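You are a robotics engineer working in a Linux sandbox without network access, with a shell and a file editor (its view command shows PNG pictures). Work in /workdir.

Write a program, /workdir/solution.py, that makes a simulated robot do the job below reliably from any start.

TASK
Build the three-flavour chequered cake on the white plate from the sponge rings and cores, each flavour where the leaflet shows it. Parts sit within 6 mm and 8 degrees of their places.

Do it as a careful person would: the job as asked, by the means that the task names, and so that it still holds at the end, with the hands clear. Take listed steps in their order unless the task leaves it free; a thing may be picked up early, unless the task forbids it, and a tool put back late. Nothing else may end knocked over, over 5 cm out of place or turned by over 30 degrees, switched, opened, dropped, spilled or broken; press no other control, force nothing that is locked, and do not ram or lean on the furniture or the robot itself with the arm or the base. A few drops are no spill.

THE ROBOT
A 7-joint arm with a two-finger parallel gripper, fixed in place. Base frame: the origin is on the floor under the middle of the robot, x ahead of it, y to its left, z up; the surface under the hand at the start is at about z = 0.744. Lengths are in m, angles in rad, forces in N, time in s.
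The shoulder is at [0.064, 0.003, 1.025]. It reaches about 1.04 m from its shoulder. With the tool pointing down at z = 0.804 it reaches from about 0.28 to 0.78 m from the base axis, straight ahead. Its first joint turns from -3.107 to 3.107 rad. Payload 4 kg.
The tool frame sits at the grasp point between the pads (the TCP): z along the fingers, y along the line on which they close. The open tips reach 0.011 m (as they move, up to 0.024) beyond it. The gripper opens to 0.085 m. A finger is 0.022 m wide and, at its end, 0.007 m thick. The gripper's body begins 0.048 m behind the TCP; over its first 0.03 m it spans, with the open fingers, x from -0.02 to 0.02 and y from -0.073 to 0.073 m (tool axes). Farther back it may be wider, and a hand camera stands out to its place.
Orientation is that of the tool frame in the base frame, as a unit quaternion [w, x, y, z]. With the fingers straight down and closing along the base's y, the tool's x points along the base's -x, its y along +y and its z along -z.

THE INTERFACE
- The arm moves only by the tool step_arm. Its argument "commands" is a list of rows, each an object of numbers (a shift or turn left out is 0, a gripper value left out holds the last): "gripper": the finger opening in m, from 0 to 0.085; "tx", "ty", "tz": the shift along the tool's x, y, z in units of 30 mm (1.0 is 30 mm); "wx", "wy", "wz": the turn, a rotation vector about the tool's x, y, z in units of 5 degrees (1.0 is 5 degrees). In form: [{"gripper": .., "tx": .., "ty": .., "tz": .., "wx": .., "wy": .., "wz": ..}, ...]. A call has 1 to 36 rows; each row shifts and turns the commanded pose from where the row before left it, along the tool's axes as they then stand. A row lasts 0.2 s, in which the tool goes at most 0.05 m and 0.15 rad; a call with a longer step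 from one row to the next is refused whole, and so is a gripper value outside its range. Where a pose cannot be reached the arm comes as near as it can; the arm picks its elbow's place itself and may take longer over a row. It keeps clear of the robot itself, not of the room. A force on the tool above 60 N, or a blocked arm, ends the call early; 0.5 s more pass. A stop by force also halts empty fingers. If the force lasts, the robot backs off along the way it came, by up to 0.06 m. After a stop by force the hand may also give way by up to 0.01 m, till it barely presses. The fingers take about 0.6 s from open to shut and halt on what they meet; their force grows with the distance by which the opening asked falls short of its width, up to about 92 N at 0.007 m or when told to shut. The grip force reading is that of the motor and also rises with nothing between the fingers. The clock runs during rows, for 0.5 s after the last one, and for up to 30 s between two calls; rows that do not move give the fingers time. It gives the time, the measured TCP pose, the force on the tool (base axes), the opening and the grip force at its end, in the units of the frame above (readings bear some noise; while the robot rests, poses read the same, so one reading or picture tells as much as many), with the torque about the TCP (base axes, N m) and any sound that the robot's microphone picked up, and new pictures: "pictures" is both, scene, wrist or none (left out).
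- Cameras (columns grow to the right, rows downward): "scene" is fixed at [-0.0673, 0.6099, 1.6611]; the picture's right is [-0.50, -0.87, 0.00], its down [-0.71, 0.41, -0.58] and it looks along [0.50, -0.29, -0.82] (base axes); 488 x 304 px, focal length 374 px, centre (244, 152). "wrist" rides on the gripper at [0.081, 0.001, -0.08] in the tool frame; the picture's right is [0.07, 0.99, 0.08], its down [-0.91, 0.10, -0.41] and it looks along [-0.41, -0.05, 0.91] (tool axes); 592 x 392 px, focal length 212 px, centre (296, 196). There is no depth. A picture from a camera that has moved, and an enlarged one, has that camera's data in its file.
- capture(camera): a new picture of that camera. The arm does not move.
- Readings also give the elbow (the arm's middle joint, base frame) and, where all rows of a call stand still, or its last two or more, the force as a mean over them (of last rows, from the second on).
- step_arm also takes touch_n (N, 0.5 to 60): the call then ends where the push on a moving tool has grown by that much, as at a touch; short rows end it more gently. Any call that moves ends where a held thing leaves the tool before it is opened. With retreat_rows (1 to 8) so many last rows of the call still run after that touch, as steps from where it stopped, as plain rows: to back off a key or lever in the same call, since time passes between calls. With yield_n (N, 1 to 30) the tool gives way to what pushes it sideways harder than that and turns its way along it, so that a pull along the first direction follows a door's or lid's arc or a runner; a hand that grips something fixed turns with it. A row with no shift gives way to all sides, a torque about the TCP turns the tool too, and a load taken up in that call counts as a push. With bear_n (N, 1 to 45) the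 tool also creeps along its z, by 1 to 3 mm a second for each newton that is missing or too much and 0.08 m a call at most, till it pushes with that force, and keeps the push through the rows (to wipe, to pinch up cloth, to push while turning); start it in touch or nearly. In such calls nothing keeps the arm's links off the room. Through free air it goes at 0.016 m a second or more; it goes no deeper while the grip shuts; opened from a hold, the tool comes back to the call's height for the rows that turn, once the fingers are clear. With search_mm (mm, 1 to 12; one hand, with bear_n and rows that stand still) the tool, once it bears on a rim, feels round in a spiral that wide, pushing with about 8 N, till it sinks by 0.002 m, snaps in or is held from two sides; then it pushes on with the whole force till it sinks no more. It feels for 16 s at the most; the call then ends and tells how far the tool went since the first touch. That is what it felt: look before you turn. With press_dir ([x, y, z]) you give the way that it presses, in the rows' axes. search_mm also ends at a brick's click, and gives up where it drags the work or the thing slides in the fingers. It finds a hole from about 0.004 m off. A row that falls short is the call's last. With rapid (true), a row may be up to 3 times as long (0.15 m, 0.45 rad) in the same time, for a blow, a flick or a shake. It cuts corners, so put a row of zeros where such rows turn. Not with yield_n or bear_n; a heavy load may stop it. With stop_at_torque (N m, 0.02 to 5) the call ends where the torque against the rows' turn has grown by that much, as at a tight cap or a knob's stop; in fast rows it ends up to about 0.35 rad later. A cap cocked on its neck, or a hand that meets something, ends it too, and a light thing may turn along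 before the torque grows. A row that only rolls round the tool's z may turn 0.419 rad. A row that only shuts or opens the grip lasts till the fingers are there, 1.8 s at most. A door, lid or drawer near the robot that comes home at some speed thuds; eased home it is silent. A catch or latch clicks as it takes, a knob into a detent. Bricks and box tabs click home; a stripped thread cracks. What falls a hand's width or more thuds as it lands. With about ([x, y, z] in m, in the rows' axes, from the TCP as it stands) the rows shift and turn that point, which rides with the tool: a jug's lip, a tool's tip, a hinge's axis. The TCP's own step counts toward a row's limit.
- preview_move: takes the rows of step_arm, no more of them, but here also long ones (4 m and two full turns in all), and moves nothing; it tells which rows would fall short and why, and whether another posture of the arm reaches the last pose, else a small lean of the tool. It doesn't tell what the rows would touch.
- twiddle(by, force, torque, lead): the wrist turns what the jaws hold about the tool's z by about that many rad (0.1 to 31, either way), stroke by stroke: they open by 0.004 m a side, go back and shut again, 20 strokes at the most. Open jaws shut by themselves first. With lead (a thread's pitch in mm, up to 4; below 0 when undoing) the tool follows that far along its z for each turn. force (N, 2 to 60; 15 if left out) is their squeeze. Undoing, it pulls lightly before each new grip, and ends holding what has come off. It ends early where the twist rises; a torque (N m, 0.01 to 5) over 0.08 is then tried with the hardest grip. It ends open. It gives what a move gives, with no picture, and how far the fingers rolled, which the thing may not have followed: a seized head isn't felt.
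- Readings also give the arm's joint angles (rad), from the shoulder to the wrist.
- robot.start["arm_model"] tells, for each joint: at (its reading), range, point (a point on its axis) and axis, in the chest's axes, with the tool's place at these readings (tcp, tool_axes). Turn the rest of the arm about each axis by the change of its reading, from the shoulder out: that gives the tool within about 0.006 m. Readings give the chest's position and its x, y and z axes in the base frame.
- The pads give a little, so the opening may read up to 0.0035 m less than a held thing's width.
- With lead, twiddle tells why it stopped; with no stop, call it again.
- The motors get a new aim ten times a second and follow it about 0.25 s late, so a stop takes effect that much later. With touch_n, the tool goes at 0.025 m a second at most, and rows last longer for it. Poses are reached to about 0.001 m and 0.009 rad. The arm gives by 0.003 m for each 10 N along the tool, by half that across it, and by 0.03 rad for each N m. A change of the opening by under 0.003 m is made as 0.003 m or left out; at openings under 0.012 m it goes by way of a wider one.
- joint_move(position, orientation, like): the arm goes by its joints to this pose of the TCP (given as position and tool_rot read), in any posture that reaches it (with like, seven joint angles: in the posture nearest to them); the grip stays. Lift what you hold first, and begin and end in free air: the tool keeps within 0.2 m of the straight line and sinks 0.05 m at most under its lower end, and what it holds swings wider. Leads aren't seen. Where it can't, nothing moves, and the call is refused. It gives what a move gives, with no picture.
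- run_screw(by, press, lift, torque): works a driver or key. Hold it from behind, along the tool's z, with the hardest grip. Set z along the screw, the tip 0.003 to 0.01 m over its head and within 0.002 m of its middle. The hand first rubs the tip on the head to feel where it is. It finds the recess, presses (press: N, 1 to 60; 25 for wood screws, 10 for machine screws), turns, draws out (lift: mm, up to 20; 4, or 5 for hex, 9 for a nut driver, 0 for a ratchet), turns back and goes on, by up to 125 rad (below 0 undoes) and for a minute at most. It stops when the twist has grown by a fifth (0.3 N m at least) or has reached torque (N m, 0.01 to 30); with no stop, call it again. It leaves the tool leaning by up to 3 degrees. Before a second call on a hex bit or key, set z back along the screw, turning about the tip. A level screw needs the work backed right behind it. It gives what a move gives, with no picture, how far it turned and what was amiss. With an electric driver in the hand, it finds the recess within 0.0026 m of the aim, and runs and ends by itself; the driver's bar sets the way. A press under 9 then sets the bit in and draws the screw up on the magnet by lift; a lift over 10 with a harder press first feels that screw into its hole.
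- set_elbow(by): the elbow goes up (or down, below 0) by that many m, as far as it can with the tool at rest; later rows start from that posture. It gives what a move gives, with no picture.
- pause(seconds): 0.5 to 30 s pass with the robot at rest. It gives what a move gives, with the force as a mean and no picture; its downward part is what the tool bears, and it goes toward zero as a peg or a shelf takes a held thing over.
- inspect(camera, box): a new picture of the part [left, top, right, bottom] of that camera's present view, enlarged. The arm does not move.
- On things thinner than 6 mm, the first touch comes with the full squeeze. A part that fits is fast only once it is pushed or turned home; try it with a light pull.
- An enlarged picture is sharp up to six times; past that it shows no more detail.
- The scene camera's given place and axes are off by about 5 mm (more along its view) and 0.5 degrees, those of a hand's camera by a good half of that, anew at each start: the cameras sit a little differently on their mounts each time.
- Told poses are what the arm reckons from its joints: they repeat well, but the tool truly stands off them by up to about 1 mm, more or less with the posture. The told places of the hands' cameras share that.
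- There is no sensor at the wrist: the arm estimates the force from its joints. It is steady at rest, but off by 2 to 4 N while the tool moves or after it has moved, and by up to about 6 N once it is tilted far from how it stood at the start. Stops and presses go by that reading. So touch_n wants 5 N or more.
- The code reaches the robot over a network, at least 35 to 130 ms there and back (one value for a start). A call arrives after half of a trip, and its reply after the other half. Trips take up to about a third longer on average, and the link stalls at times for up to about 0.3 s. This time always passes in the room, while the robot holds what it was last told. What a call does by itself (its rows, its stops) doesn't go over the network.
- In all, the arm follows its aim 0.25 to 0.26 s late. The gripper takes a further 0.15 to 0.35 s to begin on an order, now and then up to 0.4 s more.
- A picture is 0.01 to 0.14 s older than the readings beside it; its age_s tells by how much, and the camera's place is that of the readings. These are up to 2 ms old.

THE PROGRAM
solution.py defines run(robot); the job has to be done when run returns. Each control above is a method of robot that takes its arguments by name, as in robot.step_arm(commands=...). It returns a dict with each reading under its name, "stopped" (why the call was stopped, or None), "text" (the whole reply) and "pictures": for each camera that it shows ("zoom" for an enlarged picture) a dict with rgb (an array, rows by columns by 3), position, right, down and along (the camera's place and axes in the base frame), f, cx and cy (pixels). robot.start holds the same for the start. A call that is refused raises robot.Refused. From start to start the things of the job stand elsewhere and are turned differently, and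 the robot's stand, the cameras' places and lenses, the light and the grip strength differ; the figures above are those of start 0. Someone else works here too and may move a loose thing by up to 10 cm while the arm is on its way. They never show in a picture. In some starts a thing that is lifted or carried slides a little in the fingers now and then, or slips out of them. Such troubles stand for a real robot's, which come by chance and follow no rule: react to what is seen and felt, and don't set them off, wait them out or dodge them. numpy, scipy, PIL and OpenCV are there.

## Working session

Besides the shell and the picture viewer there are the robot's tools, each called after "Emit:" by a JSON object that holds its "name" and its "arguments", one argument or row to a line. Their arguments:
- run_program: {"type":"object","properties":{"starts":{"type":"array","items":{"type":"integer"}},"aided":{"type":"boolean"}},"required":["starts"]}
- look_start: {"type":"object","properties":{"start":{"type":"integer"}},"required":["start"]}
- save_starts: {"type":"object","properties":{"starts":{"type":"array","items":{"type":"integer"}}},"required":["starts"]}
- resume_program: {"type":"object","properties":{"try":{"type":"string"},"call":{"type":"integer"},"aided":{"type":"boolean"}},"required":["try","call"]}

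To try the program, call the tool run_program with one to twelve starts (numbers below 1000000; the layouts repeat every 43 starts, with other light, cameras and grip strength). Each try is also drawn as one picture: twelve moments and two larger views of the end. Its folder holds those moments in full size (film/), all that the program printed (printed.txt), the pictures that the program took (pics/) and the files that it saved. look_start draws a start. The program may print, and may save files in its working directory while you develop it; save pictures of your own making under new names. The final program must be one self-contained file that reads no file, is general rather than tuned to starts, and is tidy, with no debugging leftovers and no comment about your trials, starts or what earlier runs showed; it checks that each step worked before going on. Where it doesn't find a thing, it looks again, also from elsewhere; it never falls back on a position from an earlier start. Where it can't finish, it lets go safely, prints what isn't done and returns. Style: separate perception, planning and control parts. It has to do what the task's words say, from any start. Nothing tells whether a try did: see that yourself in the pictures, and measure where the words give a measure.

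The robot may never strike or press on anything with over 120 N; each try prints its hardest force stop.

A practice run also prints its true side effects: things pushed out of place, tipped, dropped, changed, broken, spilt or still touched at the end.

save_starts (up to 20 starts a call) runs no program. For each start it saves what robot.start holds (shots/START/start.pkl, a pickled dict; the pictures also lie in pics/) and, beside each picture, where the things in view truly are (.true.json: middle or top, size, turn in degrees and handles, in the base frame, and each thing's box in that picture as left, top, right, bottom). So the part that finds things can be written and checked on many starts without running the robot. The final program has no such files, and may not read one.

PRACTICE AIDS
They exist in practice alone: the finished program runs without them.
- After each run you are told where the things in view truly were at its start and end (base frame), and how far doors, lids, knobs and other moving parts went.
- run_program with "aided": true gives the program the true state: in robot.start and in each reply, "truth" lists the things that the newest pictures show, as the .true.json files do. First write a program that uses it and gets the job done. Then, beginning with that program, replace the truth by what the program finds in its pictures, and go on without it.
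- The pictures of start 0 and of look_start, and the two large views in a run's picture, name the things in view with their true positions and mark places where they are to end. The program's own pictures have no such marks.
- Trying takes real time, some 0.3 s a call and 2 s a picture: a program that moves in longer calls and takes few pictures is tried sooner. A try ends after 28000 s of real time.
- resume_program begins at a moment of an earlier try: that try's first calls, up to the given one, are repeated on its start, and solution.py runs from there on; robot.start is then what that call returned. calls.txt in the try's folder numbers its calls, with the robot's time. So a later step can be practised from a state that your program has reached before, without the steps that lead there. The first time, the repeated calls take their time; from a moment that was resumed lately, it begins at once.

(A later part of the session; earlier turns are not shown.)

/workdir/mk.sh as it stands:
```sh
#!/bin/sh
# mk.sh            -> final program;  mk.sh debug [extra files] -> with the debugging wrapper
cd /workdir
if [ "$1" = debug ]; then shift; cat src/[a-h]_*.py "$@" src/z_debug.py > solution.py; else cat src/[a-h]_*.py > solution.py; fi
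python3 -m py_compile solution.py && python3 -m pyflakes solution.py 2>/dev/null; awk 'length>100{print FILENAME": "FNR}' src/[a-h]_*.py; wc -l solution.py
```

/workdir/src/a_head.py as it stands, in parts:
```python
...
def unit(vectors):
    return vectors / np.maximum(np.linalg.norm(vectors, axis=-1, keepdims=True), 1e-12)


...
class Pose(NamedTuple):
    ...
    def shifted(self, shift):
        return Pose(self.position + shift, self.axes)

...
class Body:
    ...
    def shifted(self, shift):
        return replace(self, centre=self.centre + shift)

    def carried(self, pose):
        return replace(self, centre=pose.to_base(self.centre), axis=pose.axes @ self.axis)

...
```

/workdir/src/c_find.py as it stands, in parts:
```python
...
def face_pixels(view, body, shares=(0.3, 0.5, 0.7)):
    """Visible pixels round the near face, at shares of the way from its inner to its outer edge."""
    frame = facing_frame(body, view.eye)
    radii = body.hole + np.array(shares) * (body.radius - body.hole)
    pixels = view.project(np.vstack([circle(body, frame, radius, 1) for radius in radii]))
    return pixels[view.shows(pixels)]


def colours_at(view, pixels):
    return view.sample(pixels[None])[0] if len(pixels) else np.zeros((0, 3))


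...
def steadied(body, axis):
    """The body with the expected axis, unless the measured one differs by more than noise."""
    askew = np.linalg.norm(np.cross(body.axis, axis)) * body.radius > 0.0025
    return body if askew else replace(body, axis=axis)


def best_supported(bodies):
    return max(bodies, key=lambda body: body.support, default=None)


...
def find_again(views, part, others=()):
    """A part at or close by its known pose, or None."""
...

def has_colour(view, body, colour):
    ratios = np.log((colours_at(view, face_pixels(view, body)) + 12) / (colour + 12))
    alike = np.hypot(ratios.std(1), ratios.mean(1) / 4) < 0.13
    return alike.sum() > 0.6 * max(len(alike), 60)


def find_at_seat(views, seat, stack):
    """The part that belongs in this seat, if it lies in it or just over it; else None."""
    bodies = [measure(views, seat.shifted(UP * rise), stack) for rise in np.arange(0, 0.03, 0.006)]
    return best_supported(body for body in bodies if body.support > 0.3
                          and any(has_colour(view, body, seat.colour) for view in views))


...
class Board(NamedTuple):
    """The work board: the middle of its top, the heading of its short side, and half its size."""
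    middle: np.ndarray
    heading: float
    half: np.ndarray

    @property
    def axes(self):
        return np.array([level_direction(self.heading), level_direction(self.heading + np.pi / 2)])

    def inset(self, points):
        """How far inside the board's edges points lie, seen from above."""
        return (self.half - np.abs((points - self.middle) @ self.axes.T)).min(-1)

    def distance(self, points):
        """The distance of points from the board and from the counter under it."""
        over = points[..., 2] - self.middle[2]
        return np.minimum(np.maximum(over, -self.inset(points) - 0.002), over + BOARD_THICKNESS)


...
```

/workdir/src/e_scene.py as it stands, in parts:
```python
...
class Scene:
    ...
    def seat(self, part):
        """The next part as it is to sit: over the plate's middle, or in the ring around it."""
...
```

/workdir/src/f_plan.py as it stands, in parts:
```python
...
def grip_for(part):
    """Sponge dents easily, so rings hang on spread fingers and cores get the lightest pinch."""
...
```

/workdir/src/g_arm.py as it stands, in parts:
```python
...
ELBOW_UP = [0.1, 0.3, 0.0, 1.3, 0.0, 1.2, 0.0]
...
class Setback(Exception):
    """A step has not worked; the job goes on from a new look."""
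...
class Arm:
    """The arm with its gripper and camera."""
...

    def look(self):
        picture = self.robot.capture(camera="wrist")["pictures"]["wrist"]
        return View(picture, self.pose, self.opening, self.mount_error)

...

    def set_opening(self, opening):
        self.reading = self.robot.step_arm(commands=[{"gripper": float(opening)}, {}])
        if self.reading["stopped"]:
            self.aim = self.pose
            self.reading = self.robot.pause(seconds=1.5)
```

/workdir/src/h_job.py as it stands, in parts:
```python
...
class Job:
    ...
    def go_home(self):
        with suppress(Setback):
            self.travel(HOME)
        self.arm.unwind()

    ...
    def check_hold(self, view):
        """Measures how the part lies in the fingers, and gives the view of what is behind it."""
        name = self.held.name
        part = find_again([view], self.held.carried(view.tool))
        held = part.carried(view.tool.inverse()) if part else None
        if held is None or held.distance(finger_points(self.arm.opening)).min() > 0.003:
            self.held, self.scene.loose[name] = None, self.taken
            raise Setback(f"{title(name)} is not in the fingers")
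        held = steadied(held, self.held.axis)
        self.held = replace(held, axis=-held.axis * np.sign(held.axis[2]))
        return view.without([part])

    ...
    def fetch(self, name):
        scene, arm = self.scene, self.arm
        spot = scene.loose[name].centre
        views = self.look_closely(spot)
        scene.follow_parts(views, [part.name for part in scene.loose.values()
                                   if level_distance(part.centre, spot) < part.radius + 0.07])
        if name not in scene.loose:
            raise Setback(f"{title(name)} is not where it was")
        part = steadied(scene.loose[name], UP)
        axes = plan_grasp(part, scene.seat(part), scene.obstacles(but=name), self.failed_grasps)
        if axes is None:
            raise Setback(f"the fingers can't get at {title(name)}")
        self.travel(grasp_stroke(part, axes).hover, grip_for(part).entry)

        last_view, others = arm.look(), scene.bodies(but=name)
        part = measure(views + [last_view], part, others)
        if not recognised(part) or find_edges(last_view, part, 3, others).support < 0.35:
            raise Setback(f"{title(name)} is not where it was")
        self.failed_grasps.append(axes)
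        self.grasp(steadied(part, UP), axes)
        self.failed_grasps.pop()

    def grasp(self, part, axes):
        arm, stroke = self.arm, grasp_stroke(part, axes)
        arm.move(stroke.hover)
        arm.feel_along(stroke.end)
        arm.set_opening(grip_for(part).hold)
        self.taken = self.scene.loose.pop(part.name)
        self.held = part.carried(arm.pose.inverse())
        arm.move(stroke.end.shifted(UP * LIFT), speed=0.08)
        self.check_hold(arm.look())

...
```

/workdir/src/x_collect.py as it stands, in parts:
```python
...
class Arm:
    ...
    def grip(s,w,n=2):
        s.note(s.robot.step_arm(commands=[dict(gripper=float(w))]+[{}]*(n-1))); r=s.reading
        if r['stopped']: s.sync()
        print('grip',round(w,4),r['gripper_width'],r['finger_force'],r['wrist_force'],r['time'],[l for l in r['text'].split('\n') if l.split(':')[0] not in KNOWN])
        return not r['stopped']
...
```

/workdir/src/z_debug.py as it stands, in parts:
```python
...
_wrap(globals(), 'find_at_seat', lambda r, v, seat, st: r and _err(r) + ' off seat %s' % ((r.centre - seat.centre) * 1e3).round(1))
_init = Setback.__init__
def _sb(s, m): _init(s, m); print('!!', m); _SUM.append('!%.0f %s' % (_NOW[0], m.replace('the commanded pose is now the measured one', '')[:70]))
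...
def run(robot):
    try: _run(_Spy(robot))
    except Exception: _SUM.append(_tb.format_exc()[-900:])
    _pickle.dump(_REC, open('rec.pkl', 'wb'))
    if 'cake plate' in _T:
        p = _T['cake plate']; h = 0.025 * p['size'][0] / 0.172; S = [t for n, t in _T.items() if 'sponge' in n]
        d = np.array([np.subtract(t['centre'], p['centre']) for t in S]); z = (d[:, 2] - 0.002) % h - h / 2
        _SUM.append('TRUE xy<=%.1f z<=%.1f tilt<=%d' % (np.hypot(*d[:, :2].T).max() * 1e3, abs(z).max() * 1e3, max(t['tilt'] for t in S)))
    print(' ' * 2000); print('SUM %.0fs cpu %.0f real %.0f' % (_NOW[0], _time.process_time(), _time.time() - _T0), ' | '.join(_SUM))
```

```bash
cd /workdir && grep -n -B8 -A6 "not in the fingers" runs/015_start*/printed.txt | cut -c1-260 | head -60; ls runs/015_start1; grep -h -A4 "^> grasp" runs/015_start*/printed.txt | grep "step_arm 2 " | awk '{print $7,$8,$9, $NF}' | tr '\n' ';'
```

```text
runs/015_start14/printed.txt-115-> grasp []
runs/015_start14/printed.txt-116-   step_arm 3 142.6 [0.5418, -0.0725, 0.8292] w 0.0552 0.0 F [0.6, -1.6, 0.7] q [-0.2  0.7 -0.   1.7  0.   0.8 -0. ] 
runs/015_start14/printed.txt-117-   step_arm 8 144.8 [0.5416, -0.0721, 0.8002] w 0.0552 0.1 F [1.6, 1.0, 0.5] q [-0.2  0.7 -0.   1.7  0.   0.7 -0. ] 
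runs/015_start14/printed.txt-118-   step_arm 2 146.6 [0.5419, -0.0721, 0.8006] w 0.0445 0.0 F [3.3, 1.0, 1.5] q [-0.2  0.7 -0.   1.7  0.   0.7 -0. ] stopped in row 2: the held thing left the tool; the commanded pose is now the measured one
runs/015_start14/printed.txt-119-   pause 0 148.7 [0.542, -0.0721, 0.8007] w 0.0445 0.0 F [3.3, 1.1, 1.4] q [-0.2  0.7 -0.   1.7  0.   0.7 -0. ] 
runs/015_start14/printed.txt-120-   step_arm 6 150.5 [0.5422, -0.0723, 0.8507] w 0.0445 0.1 F [1.6, 0.7, 1.8] q [-0.2  0.6 -0.   1.6  0.   0.9 -0. ] 
runs/015_start14/printed.txt-121-   pic 76
runs/015_start14/printed.txt-122-> check_hold []
runs/015_start14/printed.txt:123:!! the cocoa core is not in the fingers
runs/015_start14/printed.txt:124:Looking again: the cocoa core is not in the fingers.
runs/015_start14/printed.txt-125-> back_off []
runs/015_start14/printed.txt-126-   step_arm 7 152.7 [0.5422, -0.0722, 0.901] w 0.0445 0.1 F [0.7, 0.1, 0.5] q [-0.2  0.6 -0.   1.6  0.   1.  -0. ] 
runs/015_start14/printed.txt-127-> fetch [('core', 'cocoa')]
runs/015_start14/printed.txt-128-   step_arm 7 154.7 [0.4806, -0.1489, 0.8765] w 0.0851 0.0 F [1.3, 0.1, 0.9] q [-0.6  0.4 -0.2  2.  -0.1  0.5  0.6] 
runs/015_start14/printed.txt-129-   pic 79
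runs/015_start14/printed.txt-130-   step_arm 7 156.7 [0.4661, -0.0092, 0.8767] w 0.0851 0.0 F [0.6, -1.1, 0.7] q [-0.1  0.3 -0.1  2.1 -0.   0.4  0.2] 
--
runs/015_start14/printed.txt-413-< check_seat 0.2s True
runs/015_start14/printed.txt-414-> back_off []
runs/015_start14/printed.txt-415-   step_arm 7 395.1 [0.6013, 0.1864, 0.9882] w 0.0851 0.0 F [1.6, 0.2, 1.7] q [ 0.4  0.5  0.1  1.4 -0.   1.  -0.1] 
runs/015_start14/printed.txt-416-   step_arm 10 397.7 [0.5197, 0.0492, 1.1504] w 0.0851 0.0 F [1.1, 0.0, 1.7] q [ 0.3  0.1  0.2  1.4  0.   1.3 -0.1] 
runs/015_start14/printed.txt-417-> report []
runs/015_start14/printed.txt-418-< report 0.0s None
runs/015_start14/printed.txt-419-The cake is built.
runs/015_start14/printed.txt-420-                                                                                                                                                                                                                                   
runs/015_start14/printed.txt:421:SUM 398s cpu 49 real 367 !150 the cocoa core is not in the fingers | sm t18 p35 | !327 the lemon small ring does not sit in its place | !343 the lemon small ring is not to be seen | The cake is built. le,ch,co,ch,co,le,co,le,ch
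calls.txt
film
film.png
pics
printed.txt
rec.pkl
solution.py
w 0.0759 0.1 ];w 0.0274 0.1 -0.1];w 0.0455 0.5 0.1];w 0.0759 0.1 ];w 0.0281 0.0 0.1];w 0.0455 0.6 -0.3];w 0.0759 0.1 -0.1];w 0.0274 0.0 ];w 0.0455 0.5 -0.1];w 0.072 0.2 -0.1];w 0.0252 0.2 0.7];w 0.0444 1.3 ];w 0.0715 0.0 0.1];w 0.0247 0.0 0.1];w 0.0437 1.2 0.1];w 0.072 0.1 ];w 0.0252 0.0 ];w 0.0439 0.0 one;w 0.0707 0.1 ];w 0.0248 0.0 -0.1];w 0.0445 0.0 one;w 0.0435 0.9 -0.9];w 0.0712 0.0 ];w 0.0248 0.0 0.2];w 0.0432 1.1 ];w 0.0707 0.0 ];w 0.0248 0.0 0.2];w 0.0432 0.0 one;w 0.0619 0.0 -0.1];w 0.0201 0.0 ];w 0.0376 1.3 0.4];w 0.0376 1.6 0.6];w 0.0627 0.1 0.5];w 0.0201 0.0 0.8];w 0.038 1.8 0.8];w 0.0619 0.1 0.4];w 0.0201 0.1 0.6];w 0.0391 1.0 0.7];
```

```bash
cd /workdir && grep -h -A5 "^> put" runs/015_start*/printed.txt | grep -E "step_arm 2 |pause" | awk '{print $1,$7,$8,$9, $NF}' | tr '\n' ';'; echo; sed -n '318,372p' runs/015_start14/printed.txt | cut -c1-170; ls -la runs/015_start1/rec.pkl
```

```text
step_arm w 0.0648 0.2 ];step_arm w 0.0159 0.0 ];step_arm w 0.0536 0.1 ];step_arm w 0.0659 0.1 ];step_arm w 0.0159 0.0 ];step_arm w 0.0536 0.1 ];step_arm w 0.064 0.1 ];step_arm w 0.0159 0.0 ];step_arm w 0.0536 0.1 ];step_arm w 0.06 0.1 ];step_arm w 0.0132 0.0 ];step_arm w 0.0521 0.0 ];step_arm w 0.0595 0.0 ];step_arm w 0.0149 0.0 0.1];step_arm w 0.0516 0.0 ];step_arm w 0.06 0.0 ];step_arm w 0.012 0.0 ];step_arm w 0.0511 0.0 0.1];step_arm w 0.0589 0.2 ];step_arm w 0.0128 0.1 ];step_arm w 0.0515 0.0 ];step_arm w 0.0579 0.1 ];step_arm w 0.0128 0.1 0.1];step_arm w 0.0512 0.0 ];step_arm w 0.0608 0.1 ];step_arm w 0.0115 0.0 ];step_arm w 0.0512 0.2 ];step_arm w 0.0505 0.0 ];step_arm w 0.0068 0.1 -0.1];step_arm w 0.0467 0.0 0.4];step_arm w 0.0475 0.1 0.5];step_arm w 0.0498 0.0 0.5];step_arm w 0.0076 0.0 0.5];step_arm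 w 0.0467 0.1 0.5];step_arm w 0.0521 0.0 0.5];step_arm w 0.008 0.0 0.5];step_arm w 0.0471 0.1 0.5];
> deliver []
   step_arm 16 315.4 [0.6844, 0.1326, 0.9001] w 0.0248 0.0 F [1.7, 1.2, 2.0] q [ 0.2  0.9  0.1  0.9 -0.1  1.3  0. ] 
   pic 195
> check_hold []
< check_hold 0.0s small lemon sponge ring err [0.8 0.3 0.1] sup 0.94 tilt 0/0 in hand [ 0.3  0.3 19. ]
< find_stack 0.0s [ 0.1  0.1 -0. ]
> put []
   step_arm 3 316.7 [0.6837, 0.1318, 0.9006] w 0.0248 0.0 F [1.7, 0.5, -0.2] q [ 0.2  0.9  0.1  0.9 -0.1  1.3  0. ] 
   step_arm 11 319.4 [0.684, 0.1318, 0.8559] w 0.0248 0.1 F [2.4, 0.7, 2.4] q [ 0.2  0.9  0.1  1.  -0.1  1.2  0. ] 
   step_arm 2 321.3 [0.6841, 0.1317, 0.856] w 0.0115 0.0 F [2.4, 0.7, 2.9] q [ 0.2  0.9  0.1  1.  -0.1  1.2  0. ] 
   step_arm 5 322.9 [0.6845, 0.1317, 0.8965] w 0.0115 0.0 F [1.9, 1.4, -1.1] q [ 0.2  0.9  0.1  0.9 -0.1  1.3  0. ] 
> check_seat []
   step_arm 7 324.9 [0.6317, 0.0487, 0.9382] w 0.0851 0.1 F [1.6, 0.1, 2.6] q [ 0.1  0.5  0.1  1.5 -0.1  0.8  0.2] 
   pic 201
   step_arm 7 326.9 [0.6032, 0.1865, 0.9372] w 0.0851 0.1 F [1.0, 1.8, 2.0] q [ 0.4  0.6  0.1  1.5 -0.   0.8 -0.1] 
   pic 203
< find_at_seat 0.1s None
< check_seat 0.2s False
!! the lemon small ring does not sit in its place
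Looking again: the lemon small ring does not sit in its place.
> back_off []
   step_arm 7 329.1 [0.6033, 0.1866, 0.9874] w 0.0851 0.0 F [2.3, 0.8, 1.3] q [ 0.4  0.5  0.1  1.4 -0.   1.  -0.1] 
> search [('small ring', 'lemon')]
> check_seat []
   step_arm 7 331.1 [0.5923, 0.163, 0.9371] w 0.0851 0.0 F [0.4, 0.8, 1.3] q [ 0.3  0.5  0.   1.6 -0.1  0.8  0.2] 
   pic 206
   step_arm 7 333.2 [0.6541, 0.0387, 0.9377] w 0.0851 0.0 F [0.9, 1.8, 0.6] q [-0.   0.6 -0.   1.4 -0.1  0.9  0.5] 
   pic 208
< find_at_seat 0.1s None
< check_seat 0.2s False
> look_over_board []
   step_arm 14 336.8 [0.543, 0.3785, 1.0329] w 0.0851 0.0 F [1.7, 2.0, -0.1] q [ 0.8  0.6  0.1  1.2  0.1  1.2 -0.6] 
   pic 210
   step_arm 15 340.5 [0.5422, -0.0901, 1.0324] w 0.0851 0.2 F [2.1, 0.1, 1.6] q [ 0.   0.3  0.3  1.7 -0.2  1.   0.3] 
   pic 212
   step_arm 9 342.9 [0.5435, 0.144, 1.0321] w 0.0851 0.0 F [1.9, 0.3, 1.9] q [ 0.5  0.3  0.2  1.6  0.   1.  -0.3] 
   pic 214
< find_stack 0.1s [-0.7 -0.2  0. ]
< look_over_board 1.5s cake plate err [0.7 0.1 1.2] sup 1.00 tilt 0/0
  large lemon sponge ring err [-0.9  0.2 -0.2] sup 0.91 tilt 0/0
  small cherry sponge ring err [-0.7 -0.6 -0.7] sup 0.76 tilt 0/0
  cocoa sponge core err [0.4 0.3 1.5] sup 0.72 tilt 0/0
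  large cherry sponge ring err [-1.3  0.   0.4] sup 0.85 tilt 0/0
  small cocoa sponge ring err [-0.9  0.1  0.9] sup 0.71 tilt 0/0
  lemon sponge core err [-0.3 -0.6 -0. ] sup 0.90 tilt 0/0
  large cocoa sponge ring err [ 0.1 -0.4  0.3] sup 0.83 tilt 0/0
  cherry sponge core err [-0.1  0.6  0.3] sup 0.93 tilt 1/0
!! the lemon small ring is not to be seen
Looking again: the lemon small ring is not to be seen.
> back_off []
   step_arm 3 357.5 [0.5435, 0.1436, 1.0322] w 0.0851 0.1 F [1.8, 0.2, 1.9] q [ 0.5  0.3  0.2  1.6  0.   1.  -0.3] 
> search [('small ring', 'lemon')]
> check_seat []
   step_arm 8 359.6 [0.6188, 0.2039, 0.9366] w 0.0851 0.1 F [0.9, 0.2, -0.2] q [ 0.5  0.6  0.2  1.4 -0.   0.9 -0.4] 
   pic 217
-rw-r--r-- 1 agent agent 30046654 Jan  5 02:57 runs/015_start1/rec.pkl
```

```bash
cd /workdir && cat > ed.py <<'E'
def sub(f,a,b,n=1):
    p='/workdir/src/'+f; s=open(p).read(); assert s.count(a)==n,(f,s.count(a),a); open(p,'w').write(s.replace(a,b))
E
python3 - <<'E'
from ed import sub
sub('c_find.py','''def has_colour(view, body, colour):
    ratios = np.log((colours_at(view, face_pixels(view, body)) + 12) / (colour + 12))
    alike = np.hypot(ratios.std(1), ratios.mean(1) / 4) < 0.13
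    return alike.sum() > 0.6 * max(len(alike), 60)
''','''def find_in_hand(view, expected):
    """The held part as it lies in the fingers now, or None."""
    part = find_again([view], expected)
    if part is None or part.hole:
        return part and steadied(part, expected.axis)
    # A pinched core looks narrower, and so farther off, than it is: only a plain slide counts.
    sight = unit(expected.centre - view.eye)
    part = steadied(part.shifted(-0.002 * sight), expected.axis)
    shift = part.centre - expected.centre
    has_slid = np.linalg.norm(np.cross(shift, sight)) > 0.0017 or abs(shift @ sight) > 0.0045
    return part if has_slid else replace(part, centre=expected.centre)


def colour_gap(colours, colour):
    """How unlike a colour some others are; brightness counts little, as the exposure varies."""
    ratios = np.log((colours + 12) / (colour + 12))
    return np.hypot(ratios.std(-1), ratios.mean(-1) / 4)


def shows_flavour(view, part, stack):
    """Whether the part's face shows its own colour, rather than that of the things under it."""
    colours = colours_at(view, face_pixels(view, part))
    rival = np.min([colour_gap(colours, body.colour) for body in stack
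                    if body.flavour != part.flavour], axis=0)
    alike = colour_gap(colours, part.colour) < np.minimum(rival, 0.3)
    return alike.sum() > 0.6 * max(len(alike), 60)
''')
sub('c_find.py','''    return best_supported(body for body in bodies if body.support > 0.3
                          and any(has_colour(view, body, seat.colour) for view in views))
''','''    bodies = [replace(body, colour=seat.colour) for body in bodies if body.support > 0.3]
    return best_supported(body for body in bodies
                          if any(shows_flavour(view, body, stack) for view in views))
''')
sub('h_job.py','''        part = find_again([view], self.held.carried(view.tool))''','''        part = find_in_hand(view, self.held.carried(view.tool))''')
sub('h_job.py','''        held = steadied(held, self.held.axis)
''','')
sub('h_job.py','''.support < 0.35:
            raise''','''.support < 0.35:
            del scene.loose[name]
            raise''')
sub('h_job.py','''        arm.set_opening(grip_for(part).hold)
''','''        arm.take_hold(grip_for(part))
''')
sub('h_job.py','''        scene, arm = self.scene, self.arm
        spot =''','''        scene, arm = self.scene, self.arm
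        if arm.is_wound_up:
            self.go_home()
        spot =''')
sub('g_arm.py','''    def set_opening(self, opening):
        self.reading = self.robot.step_arm(commands=[{"gripper": float(opening)}, {}])
        if self.reading["stopped"]:
            self.aim = self.pose
            self.reading = self.robot.pause(seconds=1.5)
''','''    def set_opening(self, opening):
        """Moves the fingers, and tells whether they went all the way."""
        stopped = self.robot.step_arm(commands=[{"gripper": float(opening)}])["stopped"]
        self.reading = self.robot.pause(seconds=0.5)
        if stopped:
            self.aim = self.pose
        return not stopped

    def take_hold(self, grip):
        """The jaws can't make small steps, so a grip that is cut short starts over."""
        for _ in range(3):
            if self.set_opening(grip.hold):
                return
            self.set_opening(grip.release)
        raise Setback("the fingers get no hold")
''')
sub('g_arm.py','''    def look(self):''','''    @property
    def is_wound_up(self):
        """Whether the elbow has wandered far to one side."""
        return abs(self.reading["joint angles"][2] - ELBOW_UP[2]) > 0.8

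    def look(self):''')
sub('z_debug.py','''_init = Setback.__init__''','''_CALLS = []
def _keep(n):
    g = globals()[n]
    def f(views, *a):
        r = g(views, *a); _CALLS.append((n, [(v.tag, v.eye, v.axes) for v in (views if isinstance(views, list) else [views])], _pickle.loads(_pickle.dumps([[vars(b) for b in (x if isinstance(x, list) else [x])] for x in a])))); return r
    globals()[n] = f
_keep('find_at_seat'); _keep('find_in_hand')
_look = Arm.look
def _lk(s): v = _look(s); v.tag = len(_REC) - 1; return v
Arm.look = _lk
_init = Setback.__init__''')
sub('z_debug.py',"""    _pickle.dump(_REC, open('rec.pkl', 'wb'))""","""    _pickle.dump(_REC, open('rec.pkl', 'wb')); _pickle.dump(_CALLS, open('calls.pkl', 'wb'))""")
E
./mk.sh debug; df -h /workdir | tail -1; du -sh runs
```

```text
1686 solution.py
/dev/vda        252G  3.1G   79G   4% /
1.6G	runs
```

Emit:
{"name": "run_program", "arguments": {
  "starts": [0,2,3,4,5,6,7,8,9,10,12,13],
  "aided": true
}}

```text
start 0: the program ran to its end; ended at 355 s after 239 calls; force stops 0; side effects: none; picture: runs/016_start0/film.png
truly, at the start (base frame, m): cake plate middle [0.555, 0.298, 0.768], turned -67.0 degrees; large cocoa sponge ring middle [0.512, 0.462, 0.773], turned -126.0 degrees; small lemon sponge ring middle [0.35, 0.498, 0.773], turned -166.0 degrees; cherry sponge core middle [0.338, 0.286, 0.773], turned -62.0 degrees; large lemon sponge ring middle [0.574, 0.104, 0.773], turned 72.0 degrees; small cherry sponge ring middle [0.512, -0.043, 0.773], turned 98.0 degrees; cocoa sponge core middle [0.413, 0.338, 0.773], turned 136.0 degrees; large cherry sponge ring middle [0.414, 0.655, 0.773], turned 39.0 degrees; small cocoa sponge ring middle [0.396, -0.021, 0.773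], turned -170.0 degrees; lemon sponge core middle [0.683, -0.001, 0.773], turned 122.0 degrees; olive work board middle [0.479, 0.286, 0.752], turned -80.0 degrees
truly, at the end (base frame, m): cake plate middle [0.555, 0.298, 0.768], turned -67.0 degrees; large cocoa sponge ring middle [0.555, 0.298, 0.782], turned -141.0 degrees; large lemon sponge ring middle [0.555, 0.298, 0.806], turned 92.0 degrees; large cherry sponge ring middle [0.556, 0.299, 0.83], turned 8.0 degrees; small cocoa sponge ring middle [0.556, 0.299, 0.83], turned -136.0 degrees; lemon sponge core middle [0.555, 0.299, 0.83], turned 149.0 degrees
 0.89 tilt 3/0 off seat [-1.8 -0.2 -1.1]
< find_stack 0.1s [-0.7 -0.1  0. ]
< check_seat 0.2s True
> back_off []
   step_arm 7 352.4 [0.534, 0.2035, 0.9836] w 0.0852 0.2 F [-0.2, -0.5, 0.3] q [ 0.6  0.4  0.3  1.6 -0.2  0.9  0.3] 
   step_arm 11 355.1 [0.5196, 0.0498, 1.1507] w 0.0852 0.1 F [0.4, 1.3, -0.1] q [ 0.6  0.1  0.5  1.4 -0.   1.3 -0.1] 
> report []
< report 0.0s None
The cake is built.
                                                                                                                                                                                                                                                                                                                                                                                                                                                                                                                                                                                                                                                                                                                                                                                                                                                                                                                                                                                                                                                                                                                                                                                                                                                                                                                                                                                                                         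                                                                                                                                                                                                                                                                                                                                                                                                                                                                                                                                                                                                                                                       
SUM 355s cpu 17 real 343 The cake is built. co,le,ch,le,ch,co,ch,co,le | TRUE xy<=1.4 z<=0.7 tilt<=0

start 2: the program ran to its end; ended at 397 s after 261 calls; force stops 0; side effects: none; picture: runs/016_start2/film.png
truly, at the start (base frame, m): cake plate middle [0.741, 0.164, 0.768], turned -82.0 degrees; large cocoa sponge ring middle [0.761, -0.036, 0.773], turned 45.0 degrees; small lemon sponge ring middle [0.574, 0.08, 0.773], turned 17.0 degrees; cherry sponge core middle [0.61, -0.126, 0.773], turned -76.0 degrees; large lemon sponge ring middle [0.715, 0.353, 0.773], turned 122.0 degrees; small cherry sponge ring middle [0.531, 0.32, 0.773], turned -104.0 degrees; cocoa sponge core middle [0.555, 0.218, 0.773], turned 112.0 degrees; large cherry sponge ring middle [0.553, 0.494, 0.773], turned 107.0 degrees; small cocoa sponge ring middle [0.701, -0.188, 0.773], turned 134.0 degrees; lemon sponge core middle [0.814, -0.174, 0.773], turned 127.0 degrees
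truly, at the end (base frame, m): cake plate middle [0.741, 0.164, 0.768], turned -82.0 degrees; large cocoa sponge ring middle [0.741, 0.164, 0.781], turned 61.0 degrees; large lemon sponge ring middle [0.741, 0.164, 0.805], turned 107.0 degrees; large cherry sponge ring middle [0.741, 0.164, 0.829], turned 75.0 degrees; small cocoa sponge ring middle [0.742, 0.163, 0.829], turned 164.0 degrees; lemon sponge core middle [0.742, 0.164, 0.829], turned 154.0 degrees; olive work board middle [0.681, 0.153, 0.752], turned -86.0 degrees
back_off []
   step_arm 7 393.8 [0.7136, 0.0701, 0.9832] w 0.0852 0.1 F [-0.3, -0.3, 1.1] q [-0.   0.7 -0.2  1.   0.   1.2  0.4] 
   step_arm 11 396.6 [0.5203, 0.0494, 1.1499] w 0.0852 0.0 F [0.8, 0.0, 0.9] q [ 0.   0.1 -0.1  1.4  0.1  1.3 -0.1] 
> report []
< report 0.0s None
The cake is built.
                                                                                                                                                                                                                                                                                                                                                                                                                                                                                                                                                                                                                                                                                                                                                                                                                                                                                                                                                                                                                                                                                                                                                                                                                                                                                                                                                                                                                                                                                                                                                                                                                            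                                                                                                                                                                                                                                                                                                                                                                                                                                                    
SUM 397s cpu 19 real 379 !246 the cocoa core does not sit in its place | co t0 p15 | !360 the lemon core needs another grip | The cake is built. co,le,ch,le,ch,co,ch,co,le | TRUE xy<=2.0 z<=0.9 tilt<=0

start 3: the program ran to its end; ended at 364 s after 245 calls; force stops 0; side effects: none; picture: runs/016_start3/film.png
truly, at the start (base frame, m): cake plate middle [0.615, -0.075, 0.76], turned -111.0 degrees; large cherry sponge ring middle [0.54, 0.286, 0.765], turned 45.0 degrees; small lemon sponge ring middle [0.345, -0.357, 0.765], turned 27.0 degrees; cocoa sponge core middle [0.489, 0.028, 0.765], turned 9.0 degrees; large lemon sponge ring middle [0.688, 0.097, 0.765], turned -61.0 degrees; small cocoa sponge ring middle [0.525, 0.144, 0.765], turned -149.0 degrees; cherry sponge core middle [0.349, -0.162, 0.756], turned -123.0 degrees; large cocoa sponge ring middle [0.571, -0.246, 0.765], turned -134.0 degrees; small cherry sponge ring middle [0.456, -0.2, 0.765], turned 81.0 degrees; lemon sponge core middle [0.492, -0.381, 0.765], turned -170.0 degrees
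truly, at the end (base frame, m): cake plate middle [0.615, -0.075, 0.76], turned -111.0 degrees; large cherry sponge ring middle [0.616, -0.074, 0.774], turned 6.0 degrees; large lemon sponge ring middle [0.615, -0.074, 0.798], turned -77.0 degrees; large cocoa sponge ring middle [0.615, -0.074, 0.822], turned -115.0 degrees; small cherry sponge ring middle [0.615, -0.074, 0.822], turned 101.0 degrees; lemon sponge core middle [0.615, -0.075, 0.822], turned -135.0 degrees; olive work board middle [0.56, -0.042, 0.744], turned -107.0 degrees
   step_arm 7 361.5 [0.5386, -0.0124, 0.9743] w 0.0852 0.1 F [-2.7, 1.2, -1.4] q [ 0.2  0.3  0.3  1.8 -0.2  0.8  0.3] 
   step_arm 9 363.9 [0.5195, 0.0501, 1.1495] w 0.0852 0.1 F [-2.8, -0.7, 0.6] q [ 0.4  0.1  0.3  1.4 -0.   1.3 -0.1] 
> report []
< report 0.0s None
The cake is built.
                                                                                                                                                                                                                                                                                                                                                                                                                                                                                                                                                                                                                                                                                                                                                                                                                                                                                                                                                                                                                                                                                                                                                                                                                                                                                                                                                                                                                                                                                                                                                                                                                            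                                                                                                                                                                                                                                                                                                                                                                                                                                                    
SUM 364s cpu 22 real 334 !133 the cocoa core is not where it was | co t26 p20 | !342 stopped in row 1: the held thing left the tool;  | The cake is built. ch,le,co,le,co,ch,co,ch,le | TRUE xy<=1.4 z<=0.3 tilt<=0

start 4: the program ran to its end; ended at 451 s after 298 calls; force stops 0; side effects: none; picture: runs/016_start4/film.png
truly, at the start (base frame, m): cake plate middle [0.559, -0.12, 0.754], turned -97.0 degrees; large lemon sponge ring middle [0.541, 0.221, 0.759], turned 23.0 degrees; small cherry sponge ring middle [0.426, 0.039, 0.759], turned -162.0 degrees; cocoa sponge core middle [0.458, -0.054, 0.759], turned -96.0 degrees; large cherry sponge ring middle [0.576, -0.279, 0.759], turned 132.0 degrees; small cocoa sponge ring middle [0.417, -0.438, 0.759], turned -155.0 degrees; lemon sponge core middle [0.594, -0.515, 0.742], turned 164.0 degrees; large cocoa sponge ring middle [0.635, 0.067, 0.759], turned -87.0 degrees; small lemon sponge ring middle [0.392, -0.224, 0.759], turned -113.0 degrees; cherry sponge core middle [0.421, -0.139, 0.759], turned -88.0 degrees; olive work board middle [0.535, -0.106, 0.739], turned -104.0 degrees; cake leaflet middle [0.836, -0.204, 0.863], turned -103.0 degrees
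truly, at the end (base frame, m): cake plate middle [0.559, -0.12, 0.754], turned -97.0 degrees; large lemon sponge ring middle [0.56, -0.12, 0.768], turned -15.0 degrees; large cherry sponge ring middle [0.559, -0.12, 0.791], turned 147.0 degrees; large cocoa sponge ring middle [0.559, -0.121, 0.815], turned -107.0 degrees; small lemon sponge ring middle [0.559, -0.122, 0.815], turned -92.0 degrees; cherry sponge core middle [0.559, -0.121, 0.815], turned 163.0 degrees; olive work board middle [0.535, -0.106, 0.739], turned -104.0 degrees
 report []
< report 0.0s None
The cake is built.
                                                                                                                                                                                                                                                                                                                                                                                                                                                                                                                                                                                                                                                                                                                                                                                                                                                                                                                                                                                                                                                                                                                                                                                                                                                                                                                                                                                                                                                                                                                                                                                                                                                                                                                                                                                                                                                                            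                                                                                                                                                                                                    
SUM 451s cpu 21 real 427 !156 the cocoa core does not sit in its place | !342 stopped in row 1: the held thing left the tool;  | !344 the cherry core is not in the fingers | !363 stopped in row 15: the held thing left the tool;  | !365 the cherry core is not in the fingers | !370 the cherry core is not where it was | co t44 p35 | !405 the cherry core needs another grip | The cake is built. le,ch,co,ch,co,le,co,le,ch | TRUE xy<=2.0 z<=0.5 tilt<=0

start 5: the program ran to its end; ended at 359 s after 244 calls; force stops 0; side effects: none; picture: runs/016_start5/film.png
truly, at the start (base frame, m): cake plate middle [0.637, -0.088, 0.758], turned -97.0 degrees; large cherry sponge ring middle [0.509, 0.278, 0.759], turned -154.0 degrees; small lemon sponge ring middle [0.508, -0.294, 0.763], turned 36.0 degrees; cocoa sponge core middle [0.447, -0.044, 0.756], turned -145.0 degrees; large lemon sponge ring middle [0.714, 0.081, 0.763], turned 171.0 degrees; small cocoa sponge ring middle [0.527, -0.463, 0.757], turned -22.0 degrees; cherry sponge core middle [0.482, -0.162, 0.763], turned 55.0 degrees; large cocoa sponge ring middle [0.672, -0.273, 0.763], turned 179.0 degrees; small cherry sponge ring middle [0.53, 0.08, 0.763], turned -102.0 degrees; lemon sponge core middle [0.445, -0.372, 0.763], turned -54.0 degrees
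truly, at the end (base frame, m): cake plate middle [0.637, -0.088, 0.758], turned -97.0 degrees; large cherry sponge ring middle [0.637, -0.088, 0.773], turned 175.0 degrees; large lemon sponge ring middle [0.636, -0.088, 0.799], turned 156.0 degrees; large cocoa sponge ring middle [0.636, -0.088, 0.826], turned -166.0 degrees; small cherry sponge ring middle [0.636, -0.088, 0.826], turned -121.0 degrees; lemon sponge core middle [0.637, -0.087, 0.826], turned -19.0 degrees; olive work board middle [0.602, -0.081, 0.742], turned -95.0 degrees
at 0.2s True
> back_off []
   step_arm 7 356.0 [0.558, -0.1467, 0.9782] w 0.0852 0.1 F [1.4, 0.6, -2.7] q [-0.2  0.4  0.2  1.6 -0.1  0.9  0.3] 
   step_arm 11 358.8 [0.5203, 0.0498, 1.1505] w 0.0852 0.1 F [1.4, -1.6, -0.7] q [ 0.2  0.1  0.   1.4  0.   1.3 -0.1] 
> report []
< report 0.0s None
The cake is built.
                                                                                                                                                                                                                                                                                                                                                                                                                                                                                                                                                                                                                                                                                                                                                                                                                                                                                                                                                                                                                                                                                                                                                                                                                                                                                                                                                                                                                                                                                                                                                                                                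                                                                                                                                                                                                                                                                                                                                                                                                                                                                                
SUM 359s cpu 20 real 328 la t10 p5 | !100 the lemon small ring is not where it was | co t33 p15 | sm t14 p5 | The cake is built. ch,le,co,le,co,ch,co,ch,le | TRUE xy<=2.2 z<=0.5 tilt<=0

start 6: the program ran to its end; ended at 331 s after 231 calls; force stops 0; side effects: none; picture: runs/016_start6/film.png
truly, at the start (base frame, m): cake plate middle [0.606, 0.108, 0.769], turned -76.0 degrees; large lemon sponge ring middle [0.653, -0.09, 0.774], turned 70.0 degrees; small cherry sponge ring middle [0.477, -0.016, 0.774], turned -56.0 degrees; cocoa sponge core middle [0.407, 0.118, 0.764], turned 106.0 degrees; large cherry sponge ring middle [0.535, 0.506, 0.77], turned -69.0 degrees; small cocoa sponge ring middle [0.546, -0.244, 0.774], turned 82.0 degrees; lemon sponge core middle [0.63, -0.24, 0.774], turned -127.0 degrees; large cocoa sponge ring middle [0.651, 0.302, 0.774], turned -115.0 degrees; small lemon sponge ring middle [0.435, 0.343, 0.774], turned 31.0 degrees; cherry sponge core middle [0.434, 0.198, 0.774], turned -151.0 degrees; olive work board middle [0.579, 0.114, 0.753], turned -88.0 degrees
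truly, at the end (base frame, m): cake plate middle [0.606, 0.108, 0.769], turned -76.0 degrees; large lemon sponge ring middle [0.606, 0.107, 0.783], turned 90.0 degrees; large cherry sponge ring middle [0.605, 0.108, 0.808], turned -94.0 degrees; large cocoa sponge ring middle [0.605, 0.108, 0.833], turned -131.0 degrees; small lemon sponge ring middle [0.605, 0.107, 0.833], turned 0.0 degrees; cherry sponge core middle [0.605, 0.108, 0.833], turned -168.0 degrees; olive work board middle [0.579, 0.114, 0.753], turned -88.0 degrees
0.7  0.7 -1.8]
< find_stack 0.1s [ 0.2  0.  -0. ]
< check_seat 0.3s True
> back_off []
   step_arm 7 328.4 [0.5514, 0.0259, 0.9862] w 0.0852 0.0 F [-1.0, -2.4, -2.5] q [-0.2  0.4 -0.4  1.7  0.1  0.9  0. ] 
   step_arm 10 330.9 [0.5197, 0.05, 1.1502] w 0.0852 0.1 F [0.4, -2.0, 0.0] q [-0.2  0.2 -0.4  1.4  0.1  1.3 -0.2] 
> report []
< report 0.0s None
The cake is built.
                                                                                                                                                                                                                                                                                                                                                                                                                                                                                                                                                                                                                                                                                                                                                                                                                                                                                                                                                                                                                                                                                                                                                                                                                                                                                                                                                                                                                                                                                                                                               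                                                                                                                                                                                                                                                                                                                                                                                                                                                                                                                                 
SUM 331s cpu 18 real 317 co t25 p10 | la t12 p10 | The cake is built. le,ch,co,ch,co,le,co,le,ch | TRUE xy<=1.4 z<=0.9 tilt<=0

start 7: the program ran to its end; ended at 389 s after 247 calls; force stops 0; side effects: none; picture: runs/016_start7/film.png
truly, at the start (base frame, m): cake plate middle [0.681, 0.077, 0.771], turned -98.0 degrees; large lemon sponge ring middle [0.697, 0.395, 0.776], turned 81.0 degrees; small cocoa sponge ring middle [0.588, 0.225, 0.776], turned 8.0 degrees; cherry sponge core middle [0.474, 0.026, 0.768], turned 49.0 degrees; large cocoa sponge ring middle [0.661, -0.123, 0.776], turned 170.0 degrees; small cherry sponge ring middle [0.501, -0.26, 0.776], turned -48.0 degrees; lemon sponge core middle [0.68, -0.338, 0.759], turned -73.0 degrees; large cherry sponge ring middle [0.74, 0.246, 0.776], turned -148.0 degrees; small lemon sponge ring middle [0.512, -0.102, 0.776], turned 138.0 degrees; cocoa sponge core middle [0.531, 0.139, 0.776], turned -67.0 degrees
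truly, at the end (base frame, m): cake plate middle [0.681, 0.077, 0.771], turned -98.0 degrees; large lemon sponge ring middle [0.681, 0.077, 0.785], turned 56.0 degrees; large cocoa sponge ring middle [0.681, 0.077, 0.811], turned -171.0 degrees; large cherry sponge ring middle [0.681, 0.077, 0.836], turned -160.0 degrees; small lemon sponge ring middle [0.68, 0.077, 0.836], turned 158.0 degrees; cocoa sponge core middle [0.68, 0.078, 0.836], turned -74.0 degrees; olive work board middle [0.644, 0.058, 0.755], turned -98.0 degrees
 []
   step_arm 7 386.0 [0.6211, 0.1559, 0.9874] w 0.0853 0.0 F [-1.7, -0.1, -2.2] q [ 0.3  0.5 -0.1  1.4  0.2  1.  -0.5] 
   step_arm 10 388.7 [0.521, 0.0496, 1.1496] w 0.0853 0.0 F [2.2, 0.0, -2.1] q [ 0.1  0.1 -0.1  1.4  0.1  1.3 -0.2] 
> report []
< report 0.0s None
The cake is built.
                                                                                                                                                                                                                                                                                                                                                                                                                                                                                                                                                                                                                                                                                                                                                                                                                                                                                                                                                                                                                                                                                                                                                                                                                                                                                                                                                                                                                                                                                                                                                                                                                                  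                                                                                                                                                                                                                                                                                                                                                                                                                                              
SUM 389s cpu 19 real 363 co t27 p5 | !349 the cocoa core does not sit in its place | !366 the cocoa core does not sit in its place | The cake is built. le,co,ch,co,ch,le,ch,le,co | TRUE xy<=1.4 z<=0.9 tilt<=0

start 8: the program ran to its end; ended at 363 s after 244 calls; force stops 0; side effects: none; picture: runs/016_start8/film.png
truly, at the start (base frame, m): cake plate middle [0.731, -0.064, 0.759], turned -85.0 degrees; large cocoa sponge ring middle [0.704, -0.231, 0.765], turned -16.0 degrees; small cherry sponge ring middle [0.526, -0.18, 0.765], turned 133.0 degrees; lemon sponge core middle [0.76, -0.412, 0.765], turned 110.0 degrees; large cherry sponge ring middle [0.601, 0.312, 0.763], turned 37.0 degrees; small lemon sponge ring middle [0.532, -0.333, 0.765], turned -37.0 degrees; cocoa sponge core middle [0.54, -0.042, 0.765], turned 60.0 degrees; large lemon sponge ring middle [0.771, 0.123, 0.765], turned -100.0 degrees; small cocoa sponge ring middle [0.595, 0.108, 0.765], turned -119.0 degrees; cherry sponge core middle [0.558, 0.015, 0.765], turned -26.0 degrees; olive work board middle [0.674, -0.048, 0.744], turned -100.0 degrees
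truly, at the end (base frame, m): cake plate middle [0.731, -0.064, 0.759], turned -85.0 degrees; large cocoa sponge ring middle [0.731, -0.065, 0.774], turned -2.0 degrees; large cherry sponge ring middle [0.731, -0.064, 0.798], turned -48.0 degrees; large lemon sponge ring middle [0.731, -0.064, 0.823], turned -115.0 degrees; small cocoa sponge ring middle [0.731, -0.064, 0.823], turned -136.0 degrees; cherry sponge core middle [0.732, -0.065, 0.823], turned -31.0 degrees; olive work board middle [0.674, -0.048, 0.744], turned -100.0 degrees
 ]
< check_seat 0.2s True
> back_off []
   step_arm 7 360.0 [0.656, -0.1264, 0.9778] w 0.0853 0.1 F [0.7, -0.1, -2.1] q [-0.3  0.6 -0.   1.3 -0.   1.   0.1] 
   step_arm 12 363.0 [0.5196, 0.0501, 1.1489] w 0.0853 0.0 F [0.9, 0.3, -0.1] q [ 0.   0.1 -0.1  1.4  0.1  1.3 -0.2] 
> report []
< report 0.0s None
The cake is built.
                                                                                                                                                                                                                                                                                                                                                                                                                                                                                                                                                                                                                                                                                                                                                                                                                                                                                                                                                                                                                                                                                                                                                                                                                                                                                                                                                                                                                                                                                                                                                                                   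                                                                                                                                                                                                                                                                                                                                                                                                                                                                                             
SUM 363s cpu 19 real 344 !96 the cherry small ring is not where it was | co t0 p20 | la t13 p5 | The cake is built. co,ch,le,ch,le,co,le,co,ch | TRUE xy<=1.4 z<=0.6 tilt<=0

start 9: the program ran to its end; ended at 360 s after 244 calls; force stops 0; side effects: none; picture: runs/016_start9/film.png
truly, at the start (base frame, m): cake plate middle [0.624, 0.223, 0.771], turned -86.0 degrees; large lemon sponge ring middle [0.587, 0.416, 0.776], turned -8.0 degrees; small cherry sponge ring middle [0.433, 0.324, 0.776], turned 8.0 degrees; cocoa sponge core middle [0.676, -0.084, 0.776], turned -57.0 degrees; large cherry sponge ring middle [0.672, 0.035, 0.776], turned 81.0 degrees; small cocoa sponge ring middle [0.476, 0.084, 0.776], turned -70.0 degrees; lemon sponge core middle [0.449, 0.226, 0.776], turned 123.0 degrees; large cocoa sponge ring middle [0.391, 0.565, 0.776], turned -142.0 degrees; small lemon sponge ring middle [0.587, -0.126, 0.776], turned 64.0 degrees; cherry sponge core middle [0.455, 0.168, 0.776], turned -57.0 degrees; olive work board middle [0.576, 0.223, 0.755], turned -76.0 degrees
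truly, at the end (base frame, m): cake plate middle [0.624, 0.223, 0.771], turned -86.0 degrees; large lemon sponge ring middle [0.625, 0.223, 0.785], turned -25.0 degrees; large cherry sponge ring middle [0.624, 0.223, 0.811], turned 99.0 degrees; large cocoa sponge ring middle [0.624, 0.223, 0.836], turned -179.0 degrees; small lemon sponge ring middle [0.625, 0.222, 0.836], turned 99.0 degrees; cherry sponge core middle [0.625, 0.222, 0.836], turned -58.0 degrees; olive work board middle [0.576, 0.223, 0.755], turned -76.0 degrees
tack 0.1s [ 0.1 -0.1 -0. ]
< check_seat 0.2s True
> back_off []
   step_arm 7 357.6 [0.5362, 0.2616, 0.9886] w 0.0853 0.2 F [1.1, -0.7, -1.1] q [ 0.5  0.4  0.   1.5  0.   0.9 -0.2] 
   step_arm 11 360.4 [0.5204, 0.0489, 1.1502] w 0.0853 0.0 F [2.6, 0.8, -0.2] q [ 0.3  0.1  0.2  1.4  0.   1.3 -0.1] 
> report []
< report 0.0s None
The cake is built.
                                                                                                                                                                                                                                                                                                                                                                                                                                                                                                                                                                                                                                                                                                                                                                                                                                                                                                                                                                                                                                                                                                                                                                                                                                                                                                                                                                                                                                                                                                                                                                     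                                                                                                                                                                                                                                                                                                                                                                                                                                                                                                           
SUM 360s cpu 19 real 350 !99 the cherry small ring is not where it was | The cake is built. le,ch,co,ch,co,le,co,le,ch | TRUE xy<=2.0 z<=0.6 tilt<=0

start 10: the program ran to its end; ended at 361 s after 239 calls; force stops 0; side effects: none; picture: runs/016_start10/film.png
truly, at the start (base frame, m): cake plate middle [0.679, 0.004, 0.755], turned -103.0 degrees; large lemon sponge ring middle [0.723, 0.175, 0.761], turned 155.0 degrees; small cherry sponge ring middle [0.491, 0.178, 0.761], turned -22.0 degrees; cocoa sponge core middle [0.58, 0.184, 0.761], turned 66.0 degrees; large cherry sponge ring middle [0.587, 0.38, 0.761], turned 93.0 degrees; small cocoa sponge ring middle [0.464, -0.117, 0.761], turned -75.0 degrees; lemon sponge core middle [0.616, -0.282, 0.761], turned -151.0 degrees; large cocoa sponge ring middle [0.669, -0.168, 0.761], turned 128.0 degrees; small lemon sponge ring middle [0.505, -0.327, 0.761], turned 103.0 degrees; cherry sponge core middle [0.543, -0.028, 0.761], turned 36.0 degrees; olive work board middle [0.613, 0.01, 0.74], turned -98.0 degrees
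truly, at the end (base frame, m): cake plate middle [0.679, 0.004, 0.755], turned -103.0 degrees; large lemon sponge ring middle [0.678, 0.004, 0.77], turned 141.0 degrees; large cherry sponge ring middle [0.678, 0.004, 0.795], turned 58.0 degrees; large cocoa sponge ring middle [0.679, 0.004, 0.82], turned 144.0 degrees; small lemon sponge ring middle [0.679, 0.004, 0.82], turned 139.0 degrees; cherry sponge core middle [0.68, 0.003, 0.82], turned 39.0 degrees; olive work board middle [0.613, 0.01, 0.74], turned -98.0 degrees
 0.1s [-0.2 -0.2 -0. ]
< check_seat 0.2s True
> back_off []
   step_arm 7 358.1 [0.6301, -0.0821, 0.9724] w 0.0853 0.2 F [-0.2, -0.3, -2.3] q [-0.3  0.5 -0.2  1.4 -0.   1.   0.4] 
   step_arm 11 360.9 [0.5196, 0.0501, 1.1504] w 0.0853 0.2 F [1.1, -0.8, -0.8] q [-0.   0.1 -0.2  1.4  0.1  1.3 -0.2] 
> report []
< report 0.0s None
The cake is built.
                                                                                                                                                                                                                                                                                                                                                                                                                                                                                                                                                                                                                                                                                                                                                                                                                                                                                                                                                                                                                                                                                                                                                                                                                                                                                                                                                                                                                                                                                                                                                                             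                                                                                                                                                                                                                                                                                                                                                                                                                                                                                                   
SUM 361s cpu 17 real 336 !339 the cherry core does not sit in its place | The cake is built. le,ch,co,ch,co,le,co,le,ch | TRUE xy<=1.4 z<=0.5 tilt<=0

start 12: the program ran to its end; ended at 388 s after 267 calls; force stops 0; side effects: none; picture: runs/016_start12/film.png
truly, at the start (base frame, m): cake plate middle [0.57, 0.101, 0.761], turned -83.0 degrees; large cocoa sponge ring middle [0.589, -0.065, 0.767], turned -148.0 degrees; small lemon sponge ring middle [0.382, 0.283, 0.767], turned -45.0 degrees; cherry sponge core middle [0.621, -0.221, 0.767], turned -100.0 degrees; large lemon sponge ring middle [0.552, 0.272, 0.767], turned 69.0 degrees; small cherry sponge ring middle [0.368, -0.04, 0.767], turned 39.0 degrees; cocoa sponge core middle [0.394, 0.126, 0.767], turned 91.0 degrees; large cherry sponge ring middle [0.415, 0.482, 0.763], turned 95.0 degrees; small cocoa sponge ring middle [0.422, -0.28, 0.76], turned 22.0 degrees; lemon sponge core middle [0.523, -0.225, 0.767], turned 152.0 degrees; olive work board middle [0.511, 0.105, 0.746], turned -91.0 degrees
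truly, at the end (base frame, m): cake plate middle [0.57, 0.101, 0.761], turned -83.0 degrees; large cocoa sponge ring middle [0.57, 0.101, 0.775], turned -130.0 degrees; large lemon sponge ring middle [0.569, 0.1, 0.8], turned 51.0 degrees; large cherry sponge ring middle [0.569, 0.101, 0.825], turned 83.0 degrees; small cocoa sponge ring middle [0.57, 0.101, 0.825], turned 83.0 degrees; lemon sponge core middle [0.57, 0.101, 0.825], turned -168.0 degrees; olive work board middle [0.511, 0.105, 0.746], turned -91.0 degrees
heck_seat 0.2s True
> back_off []
   step_arm 7 385.7 [0.5161, 0.0192, 0.9776] w 0.0853 0.0 F [0.8, -3.0, 1.3] q [ 0.4  0.3  0.4  1.8 -0.2  0.8  0.4] 
   step_arm 10 388.3 [0.5203, 0.0499, 1.1499] w 0.0853 0.1 F [-0.5, -1.7, 0.4] q [ 0.5  0.1  0.4  1.4 -0.   1.3 -0.1] 
> report []
< report 0.0s None
The cake is built.
                                                                                                                                                                                                                                                                                                                                                                                                                                                                                                                                                                                                                                                                                                                                                                                                                                                                                                                                                                                                                                                                                                                                                                                                                                                                                                                                                                                                                                                                                                                                                                                                            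                                                                                                                                                                                                                                                                                                                                                                                                                                                                    
SUM 388s cpu 21 real 362 !179 the lemon large ring does not sit in its place | la t11 p5 | sm t15 p0 | The cake is built. co,le,ch,le,ch,co,ch,co,le | TRUE xy<=2.2 z<=0.4 tilt<=0

start 13: the program ran to its end; ended at 376 s after 251 calls; force stops 0; side effects: none; picture: runs/016_start13/film.png
truly, at the start (base frame, m): cake plate middle [0.675, 0.091, 0.763], turned -70.0 degrees; large lemon sponge ring middle [0.641, 0.297, 0.769], turned 66.0 degrees; small cherry sponge ring middle [0.528, 0.212, 0.769], turned -145.0 degrees; cocoa sponge core middle [0.695, -0.234, 0.769], turned 94.0 degrees; large cherry sponge ring middle [0.521, 0.465, 0.768], turned -112.0 degrees; small cocoa sponge ring middle [0.563, -0.185, 0.769], turned -118.0 degrees; lemon sponge core middle [0.533, 0.119, 0.769], turned 97.0 degrees; large cocoa sponge ring middle [0.681, -0.091, 0.769], turned 147.0 degrees; small lemon sponge ring middle [0.496, -0.085, 0.769], turned -66.0 degrees; cherry sponge core middle [0.448, 0.056, 0.76], turned 151.0 degrees
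truly, at the end (base frame, m): cake plate middle [0.675, 0.091, 0.763], turned -70.0 degrees; large lemon sponge ring middle [0.675, 0.091, 0.779], turned 48.0 degrees; large cherry sponge ring middle [0.675, 0.091, 0.805], turned -148.0 degrees; large cocoa sponge ring middle [0.678, 0.091, 0.831], turned 164.0 degrees; small lemon sponge ring middle [0.679, 0.092, 0.831], turned -46.0 degrees; cherry sponge core middle [0.678, 0.091, 0.831], turned 152.0 degrees; olive work board middle [0.611, 0.1, 0.747], turned -87.0 degrees
m 7 373.2 [0.5868, 0.1283, 0.9832] w 0.0852 0.1 F [1.0, -1.1, -0.8] q [ 0.1  0.4 -0.1  1.5  0.   0.9  0.2] 
   step_arm 10 375.8 [0.5202, 0.0492, 1.1501] w 0.0852 0.2 F [1.8, 0.6, -2.0] q [ 0.1  0.1 -0.   1.4  0.   1.3 -0.1] 
> report []
< report 0.0s None
The cake is built.
                                                                                                                                                                                                                                                                                                                                                                                                                                                                                                                                                                                                                                                                                                                                                                                                                                                                                                                                                                                                                                                                                                                                                                                                                                                                                                                                                                                                                                                                                                                                                                                                                                                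                                                                                                                                                                                                                                                                                                                                                                                                                                
SUM 376s cpu 21 real 356 !157 the cocoa core does not sit in its place | la t13 p5 | co t26 p10 | !354 the cherry core does not sit in its place | The cake is built. le,ch,co,ch,co,le,co,le,ch | TRUE xy<=4.1 z<=0.8 tilt<=0
```

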